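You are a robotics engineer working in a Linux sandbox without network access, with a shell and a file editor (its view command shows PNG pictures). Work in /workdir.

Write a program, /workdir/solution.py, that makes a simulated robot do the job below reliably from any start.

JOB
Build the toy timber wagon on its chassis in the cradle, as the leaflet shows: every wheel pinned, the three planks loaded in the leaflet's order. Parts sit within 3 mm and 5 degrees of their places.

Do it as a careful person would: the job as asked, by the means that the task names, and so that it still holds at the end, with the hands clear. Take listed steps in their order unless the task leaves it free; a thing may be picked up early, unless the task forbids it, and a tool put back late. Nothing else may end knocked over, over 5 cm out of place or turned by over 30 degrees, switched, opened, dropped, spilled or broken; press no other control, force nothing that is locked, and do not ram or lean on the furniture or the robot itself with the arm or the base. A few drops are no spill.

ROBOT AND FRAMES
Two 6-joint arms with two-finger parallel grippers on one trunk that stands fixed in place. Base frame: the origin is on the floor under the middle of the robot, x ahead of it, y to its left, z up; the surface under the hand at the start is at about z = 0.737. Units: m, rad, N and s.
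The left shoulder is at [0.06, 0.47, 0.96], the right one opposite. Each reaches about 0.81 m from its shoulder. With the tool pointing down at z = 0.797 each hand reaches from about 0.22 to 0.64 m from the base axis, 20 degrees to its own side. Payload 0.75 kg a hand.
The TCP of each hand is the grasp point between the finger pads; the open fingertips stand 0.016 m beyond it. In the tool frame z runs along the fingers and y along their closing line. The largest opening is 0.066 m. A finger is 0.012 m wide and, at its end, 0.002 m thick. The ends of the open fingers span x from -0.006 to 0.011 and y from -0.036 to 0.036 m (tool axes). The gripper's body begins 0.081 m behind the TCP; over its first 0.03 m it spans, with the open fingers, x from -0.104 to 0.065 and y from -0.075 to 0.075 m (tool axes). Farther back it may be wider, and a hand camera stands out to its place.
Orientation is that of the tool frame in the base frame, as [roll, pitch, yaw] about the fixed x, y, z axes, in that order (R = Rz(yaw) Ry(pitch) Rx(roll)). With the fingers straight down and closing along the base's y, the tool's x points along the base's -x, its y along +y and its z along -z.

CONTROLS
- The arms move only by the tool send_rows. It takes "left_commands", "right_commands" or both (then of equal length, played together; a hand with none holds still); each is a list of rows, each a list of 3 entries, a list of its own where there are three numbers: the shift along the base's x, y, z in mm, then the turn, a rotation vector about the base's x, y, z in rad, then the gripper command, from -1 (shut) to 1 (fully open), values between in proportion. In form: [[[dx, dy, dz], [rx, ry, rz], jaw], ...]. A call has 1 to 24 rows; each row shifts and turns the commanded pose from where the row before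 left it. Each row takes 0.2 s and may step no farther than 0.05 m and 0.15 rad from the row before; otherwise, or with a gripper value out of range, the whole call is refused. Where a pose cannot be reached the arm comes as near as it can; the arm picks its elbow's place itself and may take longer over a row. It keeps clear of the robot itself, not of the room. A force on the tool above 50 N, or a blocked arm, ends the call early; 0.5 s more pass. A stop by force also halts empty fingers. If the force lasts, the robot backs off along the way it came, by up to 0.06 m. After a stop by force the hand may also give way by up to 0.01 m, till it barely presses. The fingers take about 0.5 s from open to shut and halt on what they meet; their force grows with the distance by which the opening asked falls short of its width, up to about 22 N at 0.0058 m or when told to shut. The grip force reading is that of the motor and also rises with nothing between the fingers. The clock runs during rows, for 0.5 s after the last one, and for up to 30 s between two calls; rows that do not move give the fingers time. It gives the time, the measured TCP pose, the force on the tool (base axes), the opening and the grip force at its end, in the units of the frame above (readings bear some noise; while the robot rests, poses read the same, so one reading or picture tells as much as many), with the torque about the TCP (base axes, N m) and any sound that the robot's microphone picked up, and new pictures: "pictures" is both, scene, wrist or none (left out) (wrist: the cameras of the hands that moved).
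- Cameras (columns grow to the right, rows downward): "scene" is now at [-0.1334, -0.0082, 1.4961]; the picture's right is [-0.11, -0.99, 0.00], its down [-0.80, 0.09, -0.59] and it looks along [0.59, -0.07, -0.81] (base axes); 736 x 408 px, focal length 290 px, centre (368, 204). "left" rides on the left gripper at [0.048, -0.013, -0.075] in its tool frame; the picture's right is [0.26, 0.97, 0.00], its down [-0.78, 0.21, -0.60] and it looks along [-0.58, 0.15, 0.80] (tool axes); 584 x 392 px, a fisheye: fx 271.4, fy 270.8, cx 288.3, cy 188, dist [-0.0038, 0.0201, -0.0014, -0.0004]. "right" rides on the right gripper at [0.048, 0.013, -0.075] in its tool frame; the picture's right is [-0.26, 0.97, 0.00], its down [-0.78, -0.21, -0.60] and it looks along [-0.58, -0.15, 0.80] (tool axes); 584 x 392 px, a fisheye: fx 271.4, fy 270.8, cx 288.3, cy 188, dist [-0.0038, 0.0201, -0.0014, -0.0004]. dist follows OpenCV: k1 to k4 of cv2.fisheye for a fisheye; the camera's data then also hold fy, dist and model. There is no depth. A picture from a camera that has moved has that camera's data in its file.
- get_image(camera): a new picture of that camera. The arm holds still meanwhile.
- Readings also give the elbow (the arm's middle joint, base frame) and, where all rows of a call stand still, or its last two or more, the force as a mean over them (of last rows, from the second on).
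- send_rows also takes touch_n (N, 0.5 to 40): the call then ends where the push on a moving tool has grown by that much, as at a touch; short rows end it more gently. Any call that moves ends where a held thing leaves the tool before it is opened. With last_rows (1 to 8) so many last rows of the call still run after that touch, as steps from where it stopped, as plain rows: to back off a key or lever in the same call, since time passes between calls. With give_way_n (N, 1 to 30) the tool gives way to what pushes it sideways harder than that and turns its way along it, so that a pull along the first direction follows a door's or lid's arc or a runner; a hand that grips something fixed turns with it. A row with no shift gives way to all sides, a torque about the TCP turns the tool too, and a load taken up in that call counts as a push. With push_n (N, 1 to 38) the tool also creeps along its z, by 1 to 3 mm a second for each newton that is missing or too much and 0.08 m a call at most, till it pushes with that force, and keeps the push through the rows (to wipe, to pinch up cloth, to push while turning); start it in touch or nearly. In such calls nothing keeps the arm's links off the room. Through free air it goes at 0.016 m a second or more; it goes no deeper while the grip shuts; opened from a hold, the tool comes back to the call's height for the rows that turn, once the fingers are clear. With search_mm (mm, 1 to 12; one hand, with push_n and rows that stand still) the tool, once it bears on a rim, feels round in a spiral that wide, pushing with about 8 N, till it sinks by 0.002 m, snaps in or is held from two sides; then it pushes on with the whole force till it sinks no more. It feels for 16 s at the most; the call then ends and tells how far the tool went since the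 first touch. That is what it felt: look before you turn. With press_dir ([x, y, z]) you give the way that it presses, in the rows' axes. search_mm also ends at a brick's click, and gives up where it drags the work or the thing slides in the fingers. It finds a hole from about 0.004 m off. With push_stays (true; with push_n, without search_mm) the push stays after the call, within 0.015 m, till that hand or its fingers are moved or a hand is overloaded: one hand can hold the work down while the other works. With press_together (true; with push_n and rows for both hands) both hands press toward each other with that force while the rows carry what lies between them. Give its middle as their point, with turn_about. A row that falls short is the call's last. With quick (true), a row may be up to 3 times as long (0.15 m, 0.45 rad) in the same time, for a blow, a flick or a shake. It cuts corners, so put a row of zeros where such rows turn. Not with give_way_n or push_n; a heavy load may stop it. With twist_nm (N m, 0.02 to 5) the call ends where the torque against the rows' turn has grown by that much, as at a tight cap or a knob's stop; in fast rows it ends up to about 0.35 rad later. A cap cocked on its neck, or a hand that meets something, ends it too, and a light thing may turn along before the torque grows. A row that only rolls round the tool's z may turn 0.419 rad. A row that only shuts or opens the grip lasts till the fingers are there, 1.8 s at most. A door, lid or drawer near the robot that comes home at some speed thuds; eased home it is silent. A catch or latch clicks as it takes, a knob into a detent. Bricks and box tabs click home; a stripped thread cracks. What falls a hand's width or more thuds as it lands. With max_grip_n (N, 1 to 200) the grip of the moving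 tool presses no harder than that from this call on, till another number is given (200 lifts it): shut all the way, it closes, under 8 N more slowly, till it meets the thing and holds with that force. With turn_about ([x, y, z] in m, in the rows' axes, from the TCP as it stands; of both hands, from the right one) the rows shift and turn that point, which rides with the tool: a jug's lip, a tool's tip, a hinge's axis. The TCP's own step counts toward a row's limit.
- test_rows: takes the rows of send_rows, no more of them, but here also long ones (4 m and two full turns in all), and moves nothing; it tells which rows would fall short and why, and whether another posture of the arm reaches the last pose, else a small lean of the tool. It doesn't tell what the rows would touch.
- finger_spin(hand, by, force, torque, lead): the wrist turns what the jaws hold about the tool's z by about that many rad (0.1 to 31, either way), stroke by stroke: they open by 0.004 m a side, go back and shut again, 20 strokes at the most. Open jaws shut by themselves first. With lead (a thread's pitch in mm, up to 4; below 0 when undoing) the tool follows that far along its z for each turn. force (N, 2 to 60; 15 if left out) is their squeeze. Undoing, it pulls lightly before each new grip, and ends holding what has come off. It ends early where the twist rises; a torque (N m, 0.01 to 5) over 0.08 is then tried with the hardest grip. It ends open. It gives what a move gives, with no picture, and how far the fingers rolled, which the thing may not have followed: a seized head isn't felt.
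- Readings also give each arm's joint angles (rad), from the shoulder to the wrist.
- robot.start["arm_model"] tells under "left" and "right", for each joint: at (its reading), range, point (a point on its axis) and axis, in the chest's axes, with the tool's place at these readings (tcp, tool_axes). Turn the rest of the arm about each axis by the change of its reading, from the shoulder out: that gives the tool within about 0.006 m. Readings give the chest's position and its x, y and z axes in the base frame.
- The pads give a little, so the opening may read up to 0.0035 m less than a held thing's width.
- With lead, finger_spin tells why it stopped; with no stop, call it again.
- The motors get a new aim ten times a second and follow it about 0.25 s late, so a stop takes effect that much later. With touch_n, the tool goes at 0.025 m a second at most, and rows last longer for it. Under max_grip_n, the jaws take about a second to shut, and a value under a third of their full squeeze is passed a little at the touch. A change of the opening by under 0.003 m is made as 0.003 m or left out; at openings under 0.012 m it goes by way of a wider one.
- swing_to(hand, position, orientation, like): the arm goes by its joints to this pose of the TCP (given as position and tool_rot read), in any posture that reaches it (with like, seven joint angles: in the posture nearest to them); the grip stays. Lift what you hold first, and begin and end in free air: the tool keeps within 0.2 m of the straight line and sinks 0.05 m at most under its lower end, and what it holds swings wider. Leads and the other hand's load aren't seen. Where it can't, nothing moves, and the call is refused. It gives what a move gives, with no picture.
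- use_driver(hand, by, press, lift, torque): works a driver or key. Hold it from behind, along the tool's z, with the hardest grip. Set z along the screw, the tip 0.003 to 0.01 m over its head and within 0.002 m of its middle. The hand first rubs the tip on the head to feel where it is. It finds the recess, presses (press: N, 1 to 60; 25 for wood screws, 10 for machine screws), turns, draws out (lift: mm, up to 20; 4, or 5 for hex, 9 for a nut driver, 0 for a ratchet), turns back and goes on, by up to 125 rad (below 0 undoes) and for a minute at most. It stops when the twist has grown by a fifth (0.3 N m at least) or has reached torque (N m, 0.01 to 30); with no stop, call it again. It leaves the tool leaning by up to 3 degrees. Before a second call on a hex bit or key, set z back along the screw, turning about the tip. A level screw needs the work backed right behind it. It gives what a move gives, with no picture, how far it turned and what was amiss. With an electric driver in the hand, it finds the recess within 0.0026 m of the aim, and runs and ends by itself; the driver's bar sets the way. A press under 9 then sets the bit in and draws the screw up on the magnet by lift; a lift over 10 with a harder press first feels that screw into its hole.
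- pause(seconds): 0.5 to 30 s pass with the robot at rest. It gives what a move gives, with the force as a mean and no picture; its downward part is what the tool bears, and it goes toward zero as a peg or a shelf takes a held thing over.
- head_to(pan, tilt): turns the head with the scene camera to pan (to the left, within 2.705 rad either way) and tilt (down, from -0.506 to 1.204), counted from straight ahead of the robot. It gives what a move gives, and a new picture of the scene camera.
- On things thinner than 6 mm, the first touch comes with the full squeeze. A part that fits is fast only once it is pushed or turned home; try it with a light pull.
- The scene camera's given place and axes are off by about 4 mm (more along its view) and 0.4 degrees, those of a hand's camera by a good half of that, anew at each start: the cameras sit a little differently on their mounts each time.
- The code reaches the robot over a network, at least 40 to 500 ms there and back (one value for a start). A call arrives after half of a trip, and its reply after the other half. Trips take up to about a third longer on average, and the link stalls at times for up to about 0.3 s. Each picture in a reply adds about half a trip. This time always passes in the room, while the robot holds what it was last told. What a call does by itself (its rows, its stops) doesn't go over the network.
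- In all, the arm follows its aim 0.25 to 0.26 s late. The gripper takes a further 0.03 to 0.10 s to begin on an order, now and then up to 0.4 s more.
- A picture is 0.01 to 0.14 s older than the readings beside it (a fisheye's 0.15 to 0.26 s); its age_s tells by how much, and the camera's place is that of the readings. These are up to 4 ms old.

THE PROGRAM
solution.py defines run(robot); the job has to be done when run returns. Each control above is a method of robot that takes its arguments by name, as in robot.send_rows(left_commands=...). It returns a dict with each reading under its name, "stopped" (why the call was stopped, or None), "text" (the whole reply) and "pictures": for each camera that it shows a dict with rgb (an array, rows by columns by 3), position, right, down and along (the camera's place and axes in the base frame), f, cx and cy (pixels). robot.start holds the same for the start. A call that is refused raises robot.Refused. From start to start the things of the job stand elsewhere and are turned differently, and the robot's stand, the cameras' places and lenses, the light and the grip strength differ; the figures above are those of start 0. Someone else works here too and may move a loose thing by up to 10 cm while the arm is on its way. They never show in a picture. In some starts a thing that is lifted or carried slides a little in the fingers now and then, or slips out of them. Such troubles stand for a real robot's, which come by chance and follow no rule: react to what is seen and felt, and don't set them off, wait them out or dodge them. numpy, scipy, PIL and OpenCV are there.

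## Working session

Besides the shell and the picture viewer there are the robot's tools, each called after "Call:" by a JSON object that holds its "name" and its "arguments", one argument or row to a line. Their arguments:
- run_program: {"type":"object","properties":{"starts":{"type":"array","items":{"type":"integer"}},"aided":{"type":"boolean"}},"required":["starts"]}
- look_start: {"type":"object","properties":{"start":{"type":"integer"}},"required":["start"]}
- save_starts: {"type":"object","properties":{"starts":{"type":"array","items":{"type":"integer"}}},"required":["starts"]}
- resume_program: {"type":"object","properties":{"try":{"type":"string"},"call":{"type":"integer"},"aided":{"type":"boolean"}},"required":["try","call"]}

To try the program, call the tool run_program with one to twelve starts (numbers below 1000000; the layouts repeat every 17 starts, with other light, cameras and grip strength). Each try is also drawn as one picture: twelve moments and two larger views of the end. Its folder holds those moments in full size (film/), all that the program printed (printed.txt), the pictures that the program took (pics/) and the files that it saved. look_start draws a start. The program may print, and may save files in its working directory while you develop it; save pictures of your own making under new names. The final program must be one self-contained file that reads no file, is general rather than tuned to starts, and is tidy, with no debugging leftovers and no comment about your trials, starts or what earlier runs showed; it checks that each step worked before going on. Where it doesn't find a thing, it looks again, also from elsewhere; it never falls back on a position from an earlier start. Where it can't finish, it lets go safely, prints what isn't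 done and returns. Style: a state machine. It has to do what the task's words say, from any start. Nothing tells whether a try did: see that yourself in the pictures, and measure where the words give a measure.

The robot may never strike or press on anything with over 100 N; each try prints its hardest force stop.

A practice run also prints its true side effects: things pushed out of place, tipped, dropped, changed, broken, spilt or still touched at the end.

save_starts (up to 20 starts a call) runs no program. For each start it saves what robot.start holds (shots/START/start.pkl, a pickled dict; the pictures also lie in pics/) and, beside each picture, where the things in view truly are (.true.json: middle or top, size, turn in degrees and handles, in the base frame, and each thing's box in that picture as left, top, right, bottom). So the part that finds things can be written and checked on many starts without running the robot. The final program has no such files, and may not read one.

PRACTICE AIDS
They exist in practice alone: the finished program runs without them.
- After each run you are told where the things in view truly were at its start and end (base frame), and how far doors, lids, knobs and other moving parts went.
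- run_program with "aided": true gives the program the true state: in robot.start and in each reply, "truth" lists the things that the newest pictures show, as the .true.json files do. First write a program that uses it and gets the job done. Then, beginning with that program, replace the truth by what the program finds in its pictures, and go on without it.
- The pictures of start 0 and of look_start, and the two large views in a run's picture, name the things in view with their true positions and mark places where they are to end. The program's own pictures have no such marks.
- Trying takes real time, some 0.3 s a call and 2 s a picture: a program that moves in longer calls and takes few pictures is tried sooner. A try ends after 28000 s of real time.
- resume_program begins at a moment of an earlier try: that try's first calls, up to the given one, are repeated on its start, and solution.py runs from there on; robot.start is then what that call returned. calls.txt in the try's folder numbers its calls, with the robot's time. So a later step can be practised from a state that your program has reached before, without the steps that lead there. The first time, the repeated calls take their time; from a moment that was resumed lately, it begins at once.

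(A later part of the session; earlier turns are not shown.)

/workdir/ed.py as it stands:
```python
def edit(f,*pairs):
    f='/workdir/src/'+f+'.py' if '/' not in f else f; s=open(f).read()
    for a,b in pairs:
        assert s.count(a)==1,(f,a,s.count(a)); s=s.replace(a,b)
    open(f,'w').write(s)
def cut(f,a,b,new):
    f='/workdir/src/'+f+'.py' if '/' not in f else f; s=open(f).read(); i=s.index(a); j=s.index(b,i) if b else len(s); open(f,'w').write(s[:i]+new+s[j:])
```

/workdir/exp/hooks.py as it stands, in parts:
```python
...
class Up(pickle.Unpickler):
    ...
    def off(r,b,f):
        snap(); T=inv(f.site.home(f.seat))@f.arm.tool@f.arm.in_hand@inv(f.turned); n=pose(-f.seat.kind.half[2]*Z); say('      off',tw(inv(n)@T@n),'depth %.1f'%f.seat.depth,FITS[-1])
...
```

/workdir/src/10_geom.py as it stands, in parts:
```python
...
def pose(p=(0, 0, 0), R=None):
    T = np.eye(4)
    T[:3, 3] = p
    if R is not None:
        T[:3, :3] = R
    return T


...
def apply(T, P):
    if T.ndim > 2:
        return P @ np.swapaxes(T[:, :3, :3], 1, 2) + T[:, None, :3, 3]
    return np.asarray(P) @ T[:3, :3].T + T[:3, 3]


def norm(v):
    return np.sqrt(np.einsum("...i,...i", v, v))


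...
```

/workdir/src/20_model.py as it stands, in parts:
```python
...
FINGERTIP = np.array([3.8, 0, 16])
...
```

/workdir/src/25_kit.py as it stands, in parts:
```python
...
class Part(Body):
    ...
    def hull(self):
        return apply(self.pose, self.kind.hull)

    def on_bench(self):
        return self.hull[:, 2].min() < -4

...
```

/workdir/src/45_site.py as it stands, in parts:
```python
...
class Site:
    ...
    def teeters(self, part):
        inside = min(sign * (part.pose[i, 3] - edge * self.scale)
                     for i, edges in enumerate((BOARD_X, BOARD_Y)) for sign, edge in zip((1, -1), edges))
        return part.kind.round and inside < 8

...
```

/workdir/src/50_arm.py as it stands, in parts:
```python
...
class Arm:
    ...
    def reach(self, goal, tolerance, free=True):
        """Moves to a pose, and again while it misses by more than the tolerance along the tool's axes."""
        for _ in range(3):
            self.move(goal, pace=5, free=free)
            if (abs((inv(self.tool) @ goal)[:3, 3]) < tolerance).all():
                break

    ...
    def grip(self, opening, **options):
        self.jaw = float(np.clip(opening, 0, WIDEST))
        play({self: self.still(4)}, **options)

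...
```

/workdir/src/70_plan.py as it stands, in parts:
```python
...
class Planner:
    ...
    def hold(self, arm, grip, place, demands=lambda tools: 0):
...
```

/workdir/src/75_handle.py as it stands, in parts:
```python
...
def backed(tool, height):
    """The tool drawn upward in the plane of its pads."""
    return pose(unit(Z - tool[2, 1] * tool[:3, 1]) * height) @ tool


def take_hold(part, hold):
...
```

```bash
cd /workdir && python3 - <<'EOF'
from ed import edit
edit('45_site',('''    def teeters(self, part):
        inside = min(sign * (part.pose[i, 3] - edge * self.scale)
                     for i, edges in enumerate((BOARD_X, BOARD_Y)) for sign, edge in zip((1, -1), edges))
        return part.kind.round and inside < 8
''','''    def inward(self, part):
        """The direction away from the board's edge, if a round part lies on the very edge. Else it has no length."""
        edges = [(sign * (part.pose[:3, 3] @ axis - edge * self.scale), sign * axis)
                 for axis, span in ((X, BOARD_X), (Y, BOARD_Y)) for sign, edge in zip((1, -1), span)]
        inside, direction = min(edges, key=first)
        return direction * (part.kind.round and inside < 8 and not part.on_bench())
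'''))
edit('90_main',('site.teeters(part)','site.inward(part).any()'))
edit('75_handle',('''def take_hold(part, hold):
    def poised():
        return backed(pose(hold.way_in) @ part.pose @ grip.pose, max(sunk - hold.way_in[2], 0))

    arm, grip, part.pose = hold.arm, hold.grip, hold.place
    sunk = part.hull[:, 2].max() - apply(part.pose @ grip.pose, FINGERTIP)[2] + 3
    arm.jaw, play = hold.opening, (hold.opening - grip.width) / 2
''','''def take_hold(part, hold):
    """Closes the fingers on a part. On the board's edge the outer finger meets it first, lest it be pushed off."""
    def poised():
        return backed(pose(hold.way_in + inward) @ part.pose @ grip.pose, max(sunk - hold.way_in[2], 0))

    arm, grip, part.pose = hold.arm, hold.grip, hold.place
    sunk = part.hull[:, 2].max() - apply(part.pose @ grip.pose, FINGERTIP)[2] + 3
    closing = (part.pose @ grip.pose)[:3, 1]
    inward = 4.5 * closing * (closing @ arm.site.inward(part))
    arm.jaw, play = hold.opening + 2 * norm(inward), (hold.opening - grip.width) / 2
'''),('''    arm.reach(part.pose @ grip.pose, (3, 0.7 * play, 2), free=False)''','''    arm.reach(pose(inward) @ part.pose @ grip.pose, (3, 0.7 * play, 2), free=False)'''))
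EOF
grep -n "teeters" -r src *.py exp | grep -v '^solution'; cat src/10_geom.py src/20_model.py src/30_vision.py
```

```text
e.py:27:''','''    def teeters(self, part):
e.py:54:            return [part for part in site.loose() if part.on_bench() or site.teeters(part)]


# ---------------------------------------------------------------- geometry

def pose(p=(0, 0, 0), R=None):
    T = np.eye(4)
    T[:3, 3] = p
    if R is not None:
        T[:3, :3] = R
    return T


def rot(v):
    return cv2.Rodrigues(np.asarray(v, float))[0]


def rotvec(R):
    return Rotation.from_matrix(R[:3, :3]).as_rotvec()


def turn(axis, degrees):
    return pose(R=rot(axis * degrees * DEG))


def inv(T):
    return pose(-T[:3, 3] @ T[:3, :3], T[:3, :3].T)


def apply(T, P):
    if T.ndim > 2:
        return P @ np.swapaxes(T[:, :3, :3], 1, 2) + T[:, None, :3, 3]
    return np.asarray(P) @ T[:3, :3].T + T[:3, 3]


def norm(v):
    return np.sqrt(np.einsum("...i,...i", v, v))


def unit(v):
    return v / (norm(v)[..., None] + 1e-12)


def angle(a, b):
    return np.arccos(np.clip(unit(a) @ unit(b), -1, 1)) / DEG


def from_twist(d):
    return pose(d[:3], rot(d[3:]))


def to_twist(T):
    return np.r_[T[:3, 3], rotvec(T)]


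def swing(a, b):
    """The least rotation that takes direction a to direction b."""
    axis = np.cross(a, b)
    if norm(axis) < 1e-9:
        axis = np.cross(a, (0.6, 0.8, 0.1))
    return rot(unit(axis) * angle(a, b) * DEG)


def about(point, R):
    return pose(point - R @ point, R)


def blend(A, B, share):
    R = rot(rotvec(B[:3, :3] @ A[:3, :3].T) * share) @ A[:3, :3]
    return pose(A[:3, 3] + (B[:3, 3] - A[:3, 3]) * share, R)


def ramp(x, easy, hard):
    """A cost that is 0 on the easy side of one value, grows to 1 at the hard one and is endless beyond."""
    share = np.maximum((x - easy) / (hard - easy), 0)
    return np.where(share > 1, np.inf, share ** 2)


def first(pair):
    return pair[0]


def along(a, b, step):
    """Evenly spread points on a segment, with its direction at each."""
    n = int(np.clip(norm(b - a) / step + 0.5, 1, 60))
    return a + np.outer((np.arange(n) + 0.5) / n, b - a), np.tile(unit(b - a), (n, 1))


class Block:
    """A convex solid with six faces. Its corners are numbered by the bits of their x, y and z side."""
    FACES = np.array([(0, 1, 3, 2), (4, 6, 7, 5), (0, 4, 5, 1), (2, 3, 7, 6), (0, 2, 6, 4), (1, 5, 7, 3)])
    EDGES = [(i, i | bit) for i in range(8) for bit in (1, 2, 4) if not i & bit]

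    def __init__(self, paint, corners):
        self.paint, self.corners = paint, np.asarray(corners, float)
        self.centre = self.corners.mean(0)
        self.radius = norm(self.corners - self.centre).max()
        quads = self.corners[self.FACES]
        normals = unit(np.cross(quads[:, 2] - quads[:, 0], quads[:, 3] - quads[:, 1]))
        self.normals = normals * np.sign((normals * (quads.mean(1) - self.centre)).sum(1))[:, None]
        self.offsets = (self.normals * quads.mean(1)).sum(1)

    def hit(self, eye, rays):
        slope = rays @ self.normals.T
        t = (self.offsets - self.normals @ eye) / np.where(slope == 0, 1e-12, slope)
        enter = np.where(slope < 0, t, -np.inf)
        near, far = enter.max(1), np.where(slope >= 0, t, np.inf).min(1)
        return np.where((near < far) & (near > 0), near, np.inf), self.normals[enter.argmax(1)]

    def outline(self, eye, step):
        return [along(self.corners[i], self.corners[j], step) for i, j in self.EDGES]

    def skin(self, steps):
        """Points all over the faces."""
        sides = [norm(self.corners[bit] - self.corners[0]) for bit in (4, 2, 1)]
        u = np.array(list(itertools.product(*[np.linspace(0, 1, int(a / b) + 2) for a, b in zip(sides, steps)])))
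        u = u[((u == 0) | (u == 1)).any(1)]
        bits = np.array(list(itertools.product((0, 1), repeat=3)))
        return np.where(bits, u[:, None], 1 - u[:, None]).prod(-1) @ self.corners


class Cone:
    """A cone frustum from point a with radius ra to point b with radius rb."""

    def __init__(self, paint, a, b, ra, rb):
        self.paint, self.a, self.b, self.ra, self.rb = paint, np.asarray(a, float), np.asarray(b, float), ra, rb
        self.length, self.axis = norm(self.b - self.a), unit(self.b - self.a)
        self.taper = (rb - ra) / self.length
        self.centre, self.radius = (self.a + self.b) / 2, np.hypot(self.length / 2, max(ra, rb))

    def hit(self, eye, rays):
        h, dh = (eye - self.a) @ self.axis, rays @ self.axis + 1e-12
        side, dside = eye - self.a - h * self.axis, rays - np.outer(dh, self.axis)
        r, dr = self.ra + self.taper * h, self.taper * dh
        qa, qb = (dside ** 2).sum(1) - dr ** 2 + 1e-12, dside @ side - r * dr
        root = qb ** 2 - qa * (side @ side - r ** 2)
        t = (-qb - np.sqrt(np.maximum(root, 0))) / qa
        normal = unit(unit(side + t[:, None] * dside) - self.taper * self.axis)
        t = np.where((root > 0) & (t > 0) & (abs(h + t * dh - self.length / 2) <= self.length / 2), t, np.inf)
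        if not 0 < h < self.length:
            level, rim, way = (0, self.ra, -1) if h <= 0 else (self.length, self.rb, 1)
            cap = (level - h) / dh
            on = (cap > 0) & (norm(side + cap[:, None] * dside) < rim)
            t[on], normal[on] = cap[on], way * self.axis
        return t, normal

    def outline(self, eye, step):
        h = (eye - self.a) @ self.axis
        side = eye - self.a - h * self.axis + 1e-6 * np.cross(self.axis, (0.6, 0.8, 0.1))
        u = unit(side)
        v = np.cross(self.axis, u)
        lines = []
        for middle, r in ((self.a, self.ra), (self.b, self.rb))[int(self.length < 0.3):]:
            n = int(np.clip(2 * np.pi * r / step, 8, 90))
            c, s = np.cos(np.arange(n) * 2 * np.pi / n)[:, None], np.sin(np.arange(n) * 2 * np.pi / n)[:, None]
            lines.append((middle + r * (c * u + s * v), c * v - s * u))
        c = (self.ra + self.taper * h) / norm(side)
        if abs(c) < 1 and self.length > 0.5 * step:
            for s in (np.sqrt(1 - c * c), -np.sqrt(1 - c * c)):
                lines.append(along(self.a + self.ra * (c * u + s * v), self.b + self.rb * (c * u + s * v), step))
        return lines


def box(paint, xs, ys, zs, scale=1.0):
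    return [Block(paint, np.array(list(itertools.product(xs, ys, zs))) * scale)]


def lathe(paint, origin, axis, profile, scale=1.0):
    """Turned solids from a profile of (place along the axis, radius) pairs."""
    return [Cone(paint, (origin + axis * h0) * scale, (origin + axis * h1) * scale, r0 * scale, r1 * scale)
            for (h0, r0), (h1, r1) in zip(profile, profile[1:]) if h1 > h0]


def hole(origin, axis, radius, scale):
    return lathe("hole", origin, axis, [(-0.1, radius), (0.05, radius)], scale)


class Body:
    def __init__(self, name, solids, place=None):
        self.name, self.solids, self.pose = name, solids, place

    def moved(self, place):
        return Body(self.name, self.solids, place)


# ---------------------------------------------------------------- models of the kit and the hand
# The kit's sizes are those of its drawing; one scale, measured at the start, applies to all of them.

def tint_of(rgb):
    """Brightness and two hues on a log scale. The highlights, which the cameras squeeze, are spread again."""
    mix = np.float32([(0.3, 1, 0), (0.5, -1, -1), (0.2, 0, 1)])
    return (np.log(rgb + 14) - 0.3 * np.log(1 - (rgb / 290) ** 4)) @ mix


LENS_CIRCLE = 290
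COLOURS = {"room": (120, 110, 100), "robot": (40, 38, 38), "finger": (42, 40, 38), "board": (126, 138, 119),
           "fixture": (140, 151, 135), "bench": (211, 185, 128), "paper": (218, 212, 195), "blue": (85, 110, 165),
           "wood": (220, 187, 140), "hole": (55, 37, 24), "yellow": (200, 158, 36), "red": (168, 48, 40),
           "pin": (107, 78, 60), "stake": (205, 196, 172), "dark": (143, 104, 80), "pale": (238, 225, 180),
           "reddish": (212, 142, 94)}
PAINT = {name: number for number, name in enumerate(COLOURS)}
TINTS = tint_of(np.float32(list(COLOURS.values())))
TINT_WEIGHT = np.array([0.45, 1, 1])

AXLES = ((-38, 32), (98, 40))
AXLE_END, SHOULDER, PIN_HOLE, DECK, STAKE_HOLE = 89, 42, 78, 66, 28.5
RACK_X, PIN_RACK, STAKE_RACK, RACK_TOP = (-115, -70, -25, 20), -275, -340, 24
BOARD_X, BOARD_Y, BENCH = (-185, 155), (-430, 430), -12
ORIGIN = np.zeros(3)
FINGERTIP = np.array([3.8, 0, 16])
WIDEST = 66


def chassis_solids(s):
    solids = box("blue", (-72, 132), (-22, 22), (52, DECK), s) + box("blue", (-102, -72), (-8, 8), (54, 64), s)
    solids += hole((-93, 0, 64), Z, 3, s)
    for x, z in AXLES:
        solids += box("blue", (x - 11, x + 11), (-SHOULDER, SHOULDER), (z - 11, 52), s)
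        for side in (1, -1):
            solids += lathe("wood", (x, 0, z), side * Y, [(SHOULDER, 7), (AXLE_END - 4, 7), (AXLE_END, 4.8)], s)
            solids += hole((x, side * PIN_HOLE, z + 7), Z, 2.5, s)
            solids += lathe("wood", (x, side * 12, DECK), Z, [(0, 4), (8, 4), (12, 2.8)], s)
    return solids


def jig_solids(s):
    solids = box("board", BOARD_X, BOARD_Y, (BENCH, 0), s) + box("fixture", (-18, 78), (-22, 22), (0, 52), s)
    for side in (1, -1):
        solids += box("fixture", (-10, 70), (side * 22.5, side * 34), (0, 62), s)
        for x, half in ((-100, 33), (0, 36.6)):
            solids += box("fixture", (x - half, x + half), (side * 190, side * 220), (0, 12), s)
            solids += box("hole", (x - half + 8, x + half - 8), (side * 197.4, side * 212.6), (11.9, 12.05), s)
        solids += box("fixture", (side * 55 - 55, side * 55 - 45), (262, 394), (0, 8), s)
        solids += box("fixture", (82, 132), (side * 55 + 264, side * 55 + 276), (0, 8), s)
    for y in (PIN_RACK, STAKE_RACK):
        solids += box("fixture", (-133, 38), (y - 13, y + 13), (0, RACK_TOP), s)
    for x in RACK_X:
        solids += hole((x, PIN_RACK, RACK_TOP), Z, 2.7, s) + hole((x, STAKE_RACK, RACK_TOP), Z, 5.3, s)
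    return solids


def room_solids(s):
    """The bench and the slope on which the leaflet stands, around the board's first place."""
    slope = [(x + 0.55 * (z - BENCH), y, z) for x in (183, 260) for y in (-300, 300) for z in (BENCH, 270)]
    return box("bench", (-201, 570), (-610, 610), (BENCH - 0.5, BENCH), s) + [Block("paper", slope)]


def stand_solids():
    """The robot's own plate and the feet of its arms, in the base frame."""
    solids = box("robot", (-300, 170), (-620, 620), (780, 833))
    return solids + sum((lathe("robot", (60, side * 470, 833), Z, [(0, 85), (160, 70)]) for side in (1, -1)), [])


def finger_solids(gap, paint="robot", grow=0.0):
    sections = ((-45, (-22.4, 21.2), (5.7, 27.4)), (FINGERTIP[2] + grow, (-1.2, 8.8), (0, 1.5)))
    return [Block(paint, [(xs[i] + grow * (2 * i - 1), side * (gap / 2 + ys[j] + grow * (2 * j - 1)), z)
                          for i in (0, 1) for j in (0, 1) for z, xs, ys in sections]) for side in (1, -1)]


def palm_solids(gap):
    """The roots of the fingers and the rail that they run on."""
    solids = box("robot", (-27, 27), (-75, 75), (-103, -78))
    for side in (1, -1):
        solids += box("robot", (-25, 29), (side * (gap / 2 + 4.5), side * (gap / 2 + 30)), (-78, -44))
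    return solids


def housing_solids(side):
    """The two cameras on a hand, and its motors up to the wrist."""
    return (box("robot", (42, 65), (side * 3, side * 27), (-95, -69))
            + box("robot", (27, 50), (side * 3, side * 18), (-103, -85))
            + box("robot", (-104, -55), (-22, 22), (-133, -95)) + box("robot", (-55, -20), (-15, 15), (-125, -100))
            + box("robot", (-25, 32), (-20, 20), (-215, -103)))


# ---------------------------------------------------------------- fitting models to pictures

class View:
    """A picture, its lens and the pose of its camera in the work frame."""

    def __init__(self, picture):
        self.rgb = np.array(picture["rgb"], np.uint8)
        self.focal = np.array([picture["f"], picture.get("fy", picture["f"])])
        self.middle = np.array([picture["cx"], picture["cy"]]) - 0.5
        self.dist = picture["dist"] if picture.get("model") == "fisheye" else None
        axes = np.array([picture["right"], picture["down"], picture["along"]]).T
        self.told = pose(np.array(picture["position"]) * 1000, Rotation.from_matrix(axes).as_matrix())
        self.pose = self.told
        self.riders = []
        self.tint, self.blurs = tint_of(np.float32(self.rgb)), {}

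    @property
    def hand(self):
        """The bodies that ride with the camera, in the work frame."""
        return [body.moved(self.pose @ body.pose) for body in self.riders]

    def soft(self, sigma):
        if sigma not in self.blurs:
            self.blurs = {sigma: cv2.GaussianBlur(self.tint, (0, 0), sigma)}
        return self.blurs[sigma]

    def bend(self, t):
        k, s = self.dist, t * t
        return 1 + s * (k[0] + s * (k[1] + s * (k[2] + s * k[3])))

    def pixels(self, points):
        P = (points - self.pose[:3, 3]) @ self.pose[:3, :3]
        if self.dist is None:
            return self.middle + self.focal * P[..., :2] / np.maximum(P[..., 2:], 1e-3)
        r = norm(P[..., :2]) + 1e-9
        t = np.minimum(np.arctan2(r, P[..., 2]), 1.7)
        return self.middle + self.focal * P[..., :2] * (t * self.bend(t) / r)[..., None]

    def rays(self, pixels):
        xy = (pixels - self.middle) / self.focal
        r = norm(xy)[..., None] + 1e-9
        t = np.arctan(r) if self.dist is None else r / self.bend(r / self.bend(r / self.bend(r)))
        return np.concatenate([xy / r * np.sin(t), np.cos(t)], -1) @ self.pose[:3, :3].T

    def on_level(self, pixels, z):
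        rays = self.rays(pixels)
        return self.pose[:3, 3] + rays * ((z - self.pose[2, 3]) / np.minimum(rays[..., 2], -1e-3))[..., None]

    def shows(self, pixels, margin=4):
        size = np.array(self.rgb.shape[1::-1])
        inside = ((pixels > margin) & (pixels < size - 1 - margin)).all(-1)
        return inside if self.dist is None else inside & (norm(pixels - self.middle) < LENS_CIRCLE - margin)


def sample(image, pixels):
    grid = np.asarray(pixels, np.float32)
    if not grid.size:
        return np.zeros(grid.shape[:-1] + image.shape[2:], np.float32)
    if grid.ndim == 2:
        return sample(image, grid[None])[0]
    return np.float32(cv2.remap(image, grid, None, cv2.INTER_LINEAR, borderMode=cv2.BORDER_REPLICATE))


def cast(eye, rays, bodies):
    """What each ray meets first: its distance, paint, surface normal and the number of the body."""
    depth, normal = np.full(len(rays), np.inf), np.zeros((len(rays), 3))
    paint, owner = np.full(len(rays), PAINT["room"]), np.full(len(rays), -1)
    for number, body in enumerate(bodies):
        start, local = apply(inv(body.pose), eye), rays @ body.pose[:3, :3]
        for solid in body.solids:
            to = solid.centre - start
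            graze = to @ to - solid.radius ** 2
            near = np.flatnonzero(local @ to > (np.sqrt(graze) if graze > 0 else -np.inf))
            if len(near):
                t, n = solid.hit(start, local[near])
                first = t < depth[near]
                i = near[first]
                depth[i], normal[i] = t[first], n[first] @ body.pose[:3, :3].T
                paint[i], owner[i] = PAINT[solid.paint], number
    return depth, paint, normal, owner


class Edges:
    """Points on the edges of some bodies that a view should show, with the step in colour at each.

    How bright an upright face is depends on the light, so the step is foreseen for two lightings.
    """

    def __init__(self, view, bodies, others, spacing=4.0):
        eye, self.view = view.pose[:3, 3], view
        points, tangents = [], []
        for body in bodies:
            start = apply(inv(body.pose), eye)
            for solid in body.solids:
                step = spacing * max(norm(solid.centre - start), solid.radius) / view.focal[0]
                P, D = map(np.concatenate, zip(*solid.outline(start, step)))
                points.append(apply(body.pose, P))
                tangents.append(D @ body.pose[:3, :3].T)
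        P, D = np.vstack(points), np.vstack(tangents)
        keep = view.shows(view.pixels(P))
        P, D = P[keep], D[keep]
        uv, far = view.pixels(P), norm(P - eye)
        across = unit(view.pixels(P + 0.05 * D) - uv)[:, ::-1] * (1, -1)
        rays = view.rays((uv + np.array([-0.6, 0.6, -2.5, 2.5])[:, None, None] * across).reshape(-1, 2))
        found = cast(eye, np.vstack([rays, unit(P - eye)]), list(bodies) + list(others) + view.hand)
        depth, paint, normal, owner = (a.reshape(5, len(P), *a.shape[1:]) for a in found)
        crease = paint[0] == paint[1]
        step = TINTS[paint[1]] - TINTS[paint[0]]
        step[:, 0] += 0.5 * (np.maximum(normal[1, :, 2], 0) - np.maximum(normal[0, :, 2], 0))
        mine = (owner[:2] >= 0) & (owner[:2] < len(bodies))
        keep = mine.any(0) & (depth[4] > far - 1.5) & (paint[:4] != PAINT["robot"]).all(0)
        keep &= ~crease | ((abs(step[:, 0]) > 0.2) & ((normal[0] * normal[1]).sum(1) < 0.5))
        keep &= (paint[:2] != PAINT["room"]).all(0) & ((paint[0] == paint[2]) | (paint[1] == paint[3]))
        trust = np.clip(norm(step * TINT_WEIGHT) / 0.35, 0.3, 1) * np.where(crease, 0.7, 1)
        self.points, self.across, self.trust = P[keep], across[keep], trust[keep]
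        self.zoom, self.outward = view.focal[0] / far[keep], (1.0 * mine[0] - mine[1])[keep]
        doubt = np.where(crease, 0.25, 0.5) * (1 - np.clip(normal[:2, :, 2].min(0), 0, 1))
        steps = (step + np.multiply.outer((-doubt, doubt), X))[:, keep] * TINT_WEIGHT
        self.probes = np.float32(unit(steps) * TINT_WEIGHT / np.clip(norm(steps), 0.2, 0.7)[..., None])

    def slopes(self, frame):
        """How the points move in the picture under a small twist of the frame that carries them, and under a swell."""
        uv = self.view.pixels(self.points)
        axes, arm = frame[:3, :3].T, self.points - frame[:3, 3]
        moves = [(a, 1e-2) for a in axes] + [(np.cross(a, arm), 1e-4) for a in axes]
        swell = self.across * (self.zoom * self.outward)[:, None]
        return uv, np.stack([(self.view.pixels(self.points + m * e) - uv) / e for m, e in moves] + [swell], -1)

    def agreement(self, uv, width, pick=slice(None)):
        """How well the expected steps show at these sets of pixels, from 0 to 1."""
        image, reach = self.view.soft(max(0.5 * width, 0.7)), width * self.across[pick]
        step = sample(image, uv + reach) - sample(image, uv - reach)
        fit = np.maximum(*[np.einsum("...ni,ni->...n", step, probe[pick]) for probe in self.probes])
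        return np.clip(fit, -0.3, 0.8) @ self.trust[pick] / (0.8 * self.trust[pick].sum())

    def match(self, uv, reach):
        """The distance across each edge to the step in the picture that fits it, and a weight for it."""
        t = np.arange(-reach - 2, reach + 2.01, 0.5)
        line = uv[:, None] + t[:, None] * self.across[:, None]
        beside = self.across[:, None, ::-1] * (1, -1)
        rgb, tint = (sum(sample(im, line + k * beside) for k in (-1, 0, 1)) / 3
                     for im in (self.view.rgb, self.view.tint))
        slope = norm(rgb[:, 4:] + rgb[:, 3:-1] - rgb[:, 1:-3] - rgb[:, :-4])
        fit = np.einsum("nti,kni->knt", tint[:, 6:] - tint[:, :-6], self.probes).max(0)
        before, here, after, t = slope[:, :-2], slope[:, 1:-1], slope[:, 2:], t[3:-3]
        sharp = 0.25 * np.clip((here - 20) / 40, 0, 1) * (fit > -0.03)
        merit = np.clip(fit + sharp, 0, 0.9) * (here >= before) * (here > after) * (here > 9)
        i, j = np.arange(len(uv)), (merit * np.exp(-0.7 * (t / reach) ** 2)).argmax(1)
        bow = np.minimum(before[i, j] - 2 * here[i, j] + after[i, j], -1e-6)
        offset = t[j] + np.clip(0.25 * (before[i, j] - after[i, j]) / bow, -0.25, 0.25)
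        return offset, self.trust * np.clip((merit[i, j] - 0.08) / 0.2, 0, 1)


class Fit:
    """Moves a group of bodies rigidly until their edges lie on those in the views.

    The spread says how far the group may be off (mm and degrees) along and about the axes of the frame, and the
    swell how much thicker or thinner the light may make it look. The result is the motion, and the share of the
    edges that were found.
    """

    def __init__(self, views, bodies, others, frame, spread, spacing=4.0, swell=0.001):
        self.views, self.bodies, self.others, self.frame, self.spacing = views, bodies, others, frame, spacing
        self.spread = np.r_[spread, swell] * (1, 1, 1, DEG, DEG, DEG, 1)
        self.twist, self.stiffness = np.zeros(7), [np.zeros((3, 3)), np.eye(3)]
        self.found = self.count = self.missing = self.score = 0.0

    @property
    def motion(self):
        return self.frame @ from_twist(self.twist[:6]) @ inv(self.frame)

    def support(self, axis):
        """The share that was found of those edges that tell the place along an axis."""
        found, expected = (axis @ matrix @ axis for matrix in self.stiffness)
        return found / expected

    def edges(self, spacing):
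        motion = self.motion
        sets = [Edges(v, [b.moved(motion @ b.pose) for b in self.bodies], self.others, spacing) for v in self.views]
        pivot = pose(apply(self.frame, self.twist[:3]), self.frame[:3, :3])
        return [(e, *e.slopes(pivot)) for e in sets if len(e.points) > 5]

    def advance(self, d):
        self.twist = np.r_[self.twist[:3] + d[:3], rotvec(rot(d[3:6]) @ rot(self.twist[3:6])), self.twist[6] + d[6]]

    def search(self, tries=500):
        """Finds the rough place by drawing twists, ever closer around the best ones."""
        sets, mean, cov = self.edges(1.5 * self.spacing), np.zeros(7), np.diag(self.spread ** 2)
        if not sets:
            return self
        picks = [RNG.permutation(len(uv))[:260] for _, uv, _ in sets]
        for _ in range(10):
            blur = np.sqrt(np.median(np.einsum("nij,jk,nik->n", sets[0][2], cov, sets[0][2])))
            width = min((1.5, 2.5, 4.0, 7.0), key=lambda w: abs(np.log(w / (0.45 * blur + 0.1))))
            d = RNG.multivariate_normal(mean, cov, tries)
            d[0] = mean
            score = np.mean([e.agreement(uv[i] + np.moveaxis(J[i] @ d.T, 2, 0), width, i)
                             for (e, uv, J), i in zip(sets, picks)], 0)
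            best = d[np.argsort(0.004 * (((d + self.twist) / self.spread) ** 2).sum(1) - score)[:tries // 25]]
            mean = best[:len(best) // 2].mean(0)
            cov = 0.85 * (best - mean).T @ (best - mean) / len(best) + 0.15 * cov
            if blur < 2:
                break
        self.advance(mean)
        return self

    def refine(self, reaches=(5, 2.5)):
        """Least squares on the distances between the model's edges and the picture's."""
        for reach in reaches:
            sets, d = self.edges(self.spacing), np.zeros(7)
            if not sets:
                self.found = self.count = self.missing = 0
                return self
            A = np.vstack([np.einsum("ni,nij->nj", e.across, J) for e, _, J in sets])
            for band in (reach, 0.6 * reach):
                offset, weight = map(np.concatenate, zip(*[e.match(uv + J @ d, reach) for e, uv, J in sets]))
                offset += A @ d
                for _ in range(5):
                    w = weight / (1 + ((offset - A @ d) / (0.6 * band)) ** 2) ** 2
                    H = (A.T * w) @ A + np.diag(self.spread ** -2)
                    d = np.linalg.solve(H, (A.T * w) @ offset - self.twist / self.spread ** 2)
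            trust, zoom = map(np.concatenate, zip(*[(e.trust, e.zoom) for e, _, _ in sets]))
            good = (abs(offset - A @ d) < np.maximum(1.2, 0.6 * zoom)) * weight
            self.count, self.missing, self.found = good.sum(), (trust - good).sum(), good.sum() / trust.sum()
            self.stiffness = [(A[:, :3].T * share) @ A[:, :3] + 3 * np.eye(3) for share in (good, trust)]
            self.score = np.mean([e.agreement(uv + J @ d, 1.5) for e, uv, J in sets])
            self.advance(d)
        return self
```

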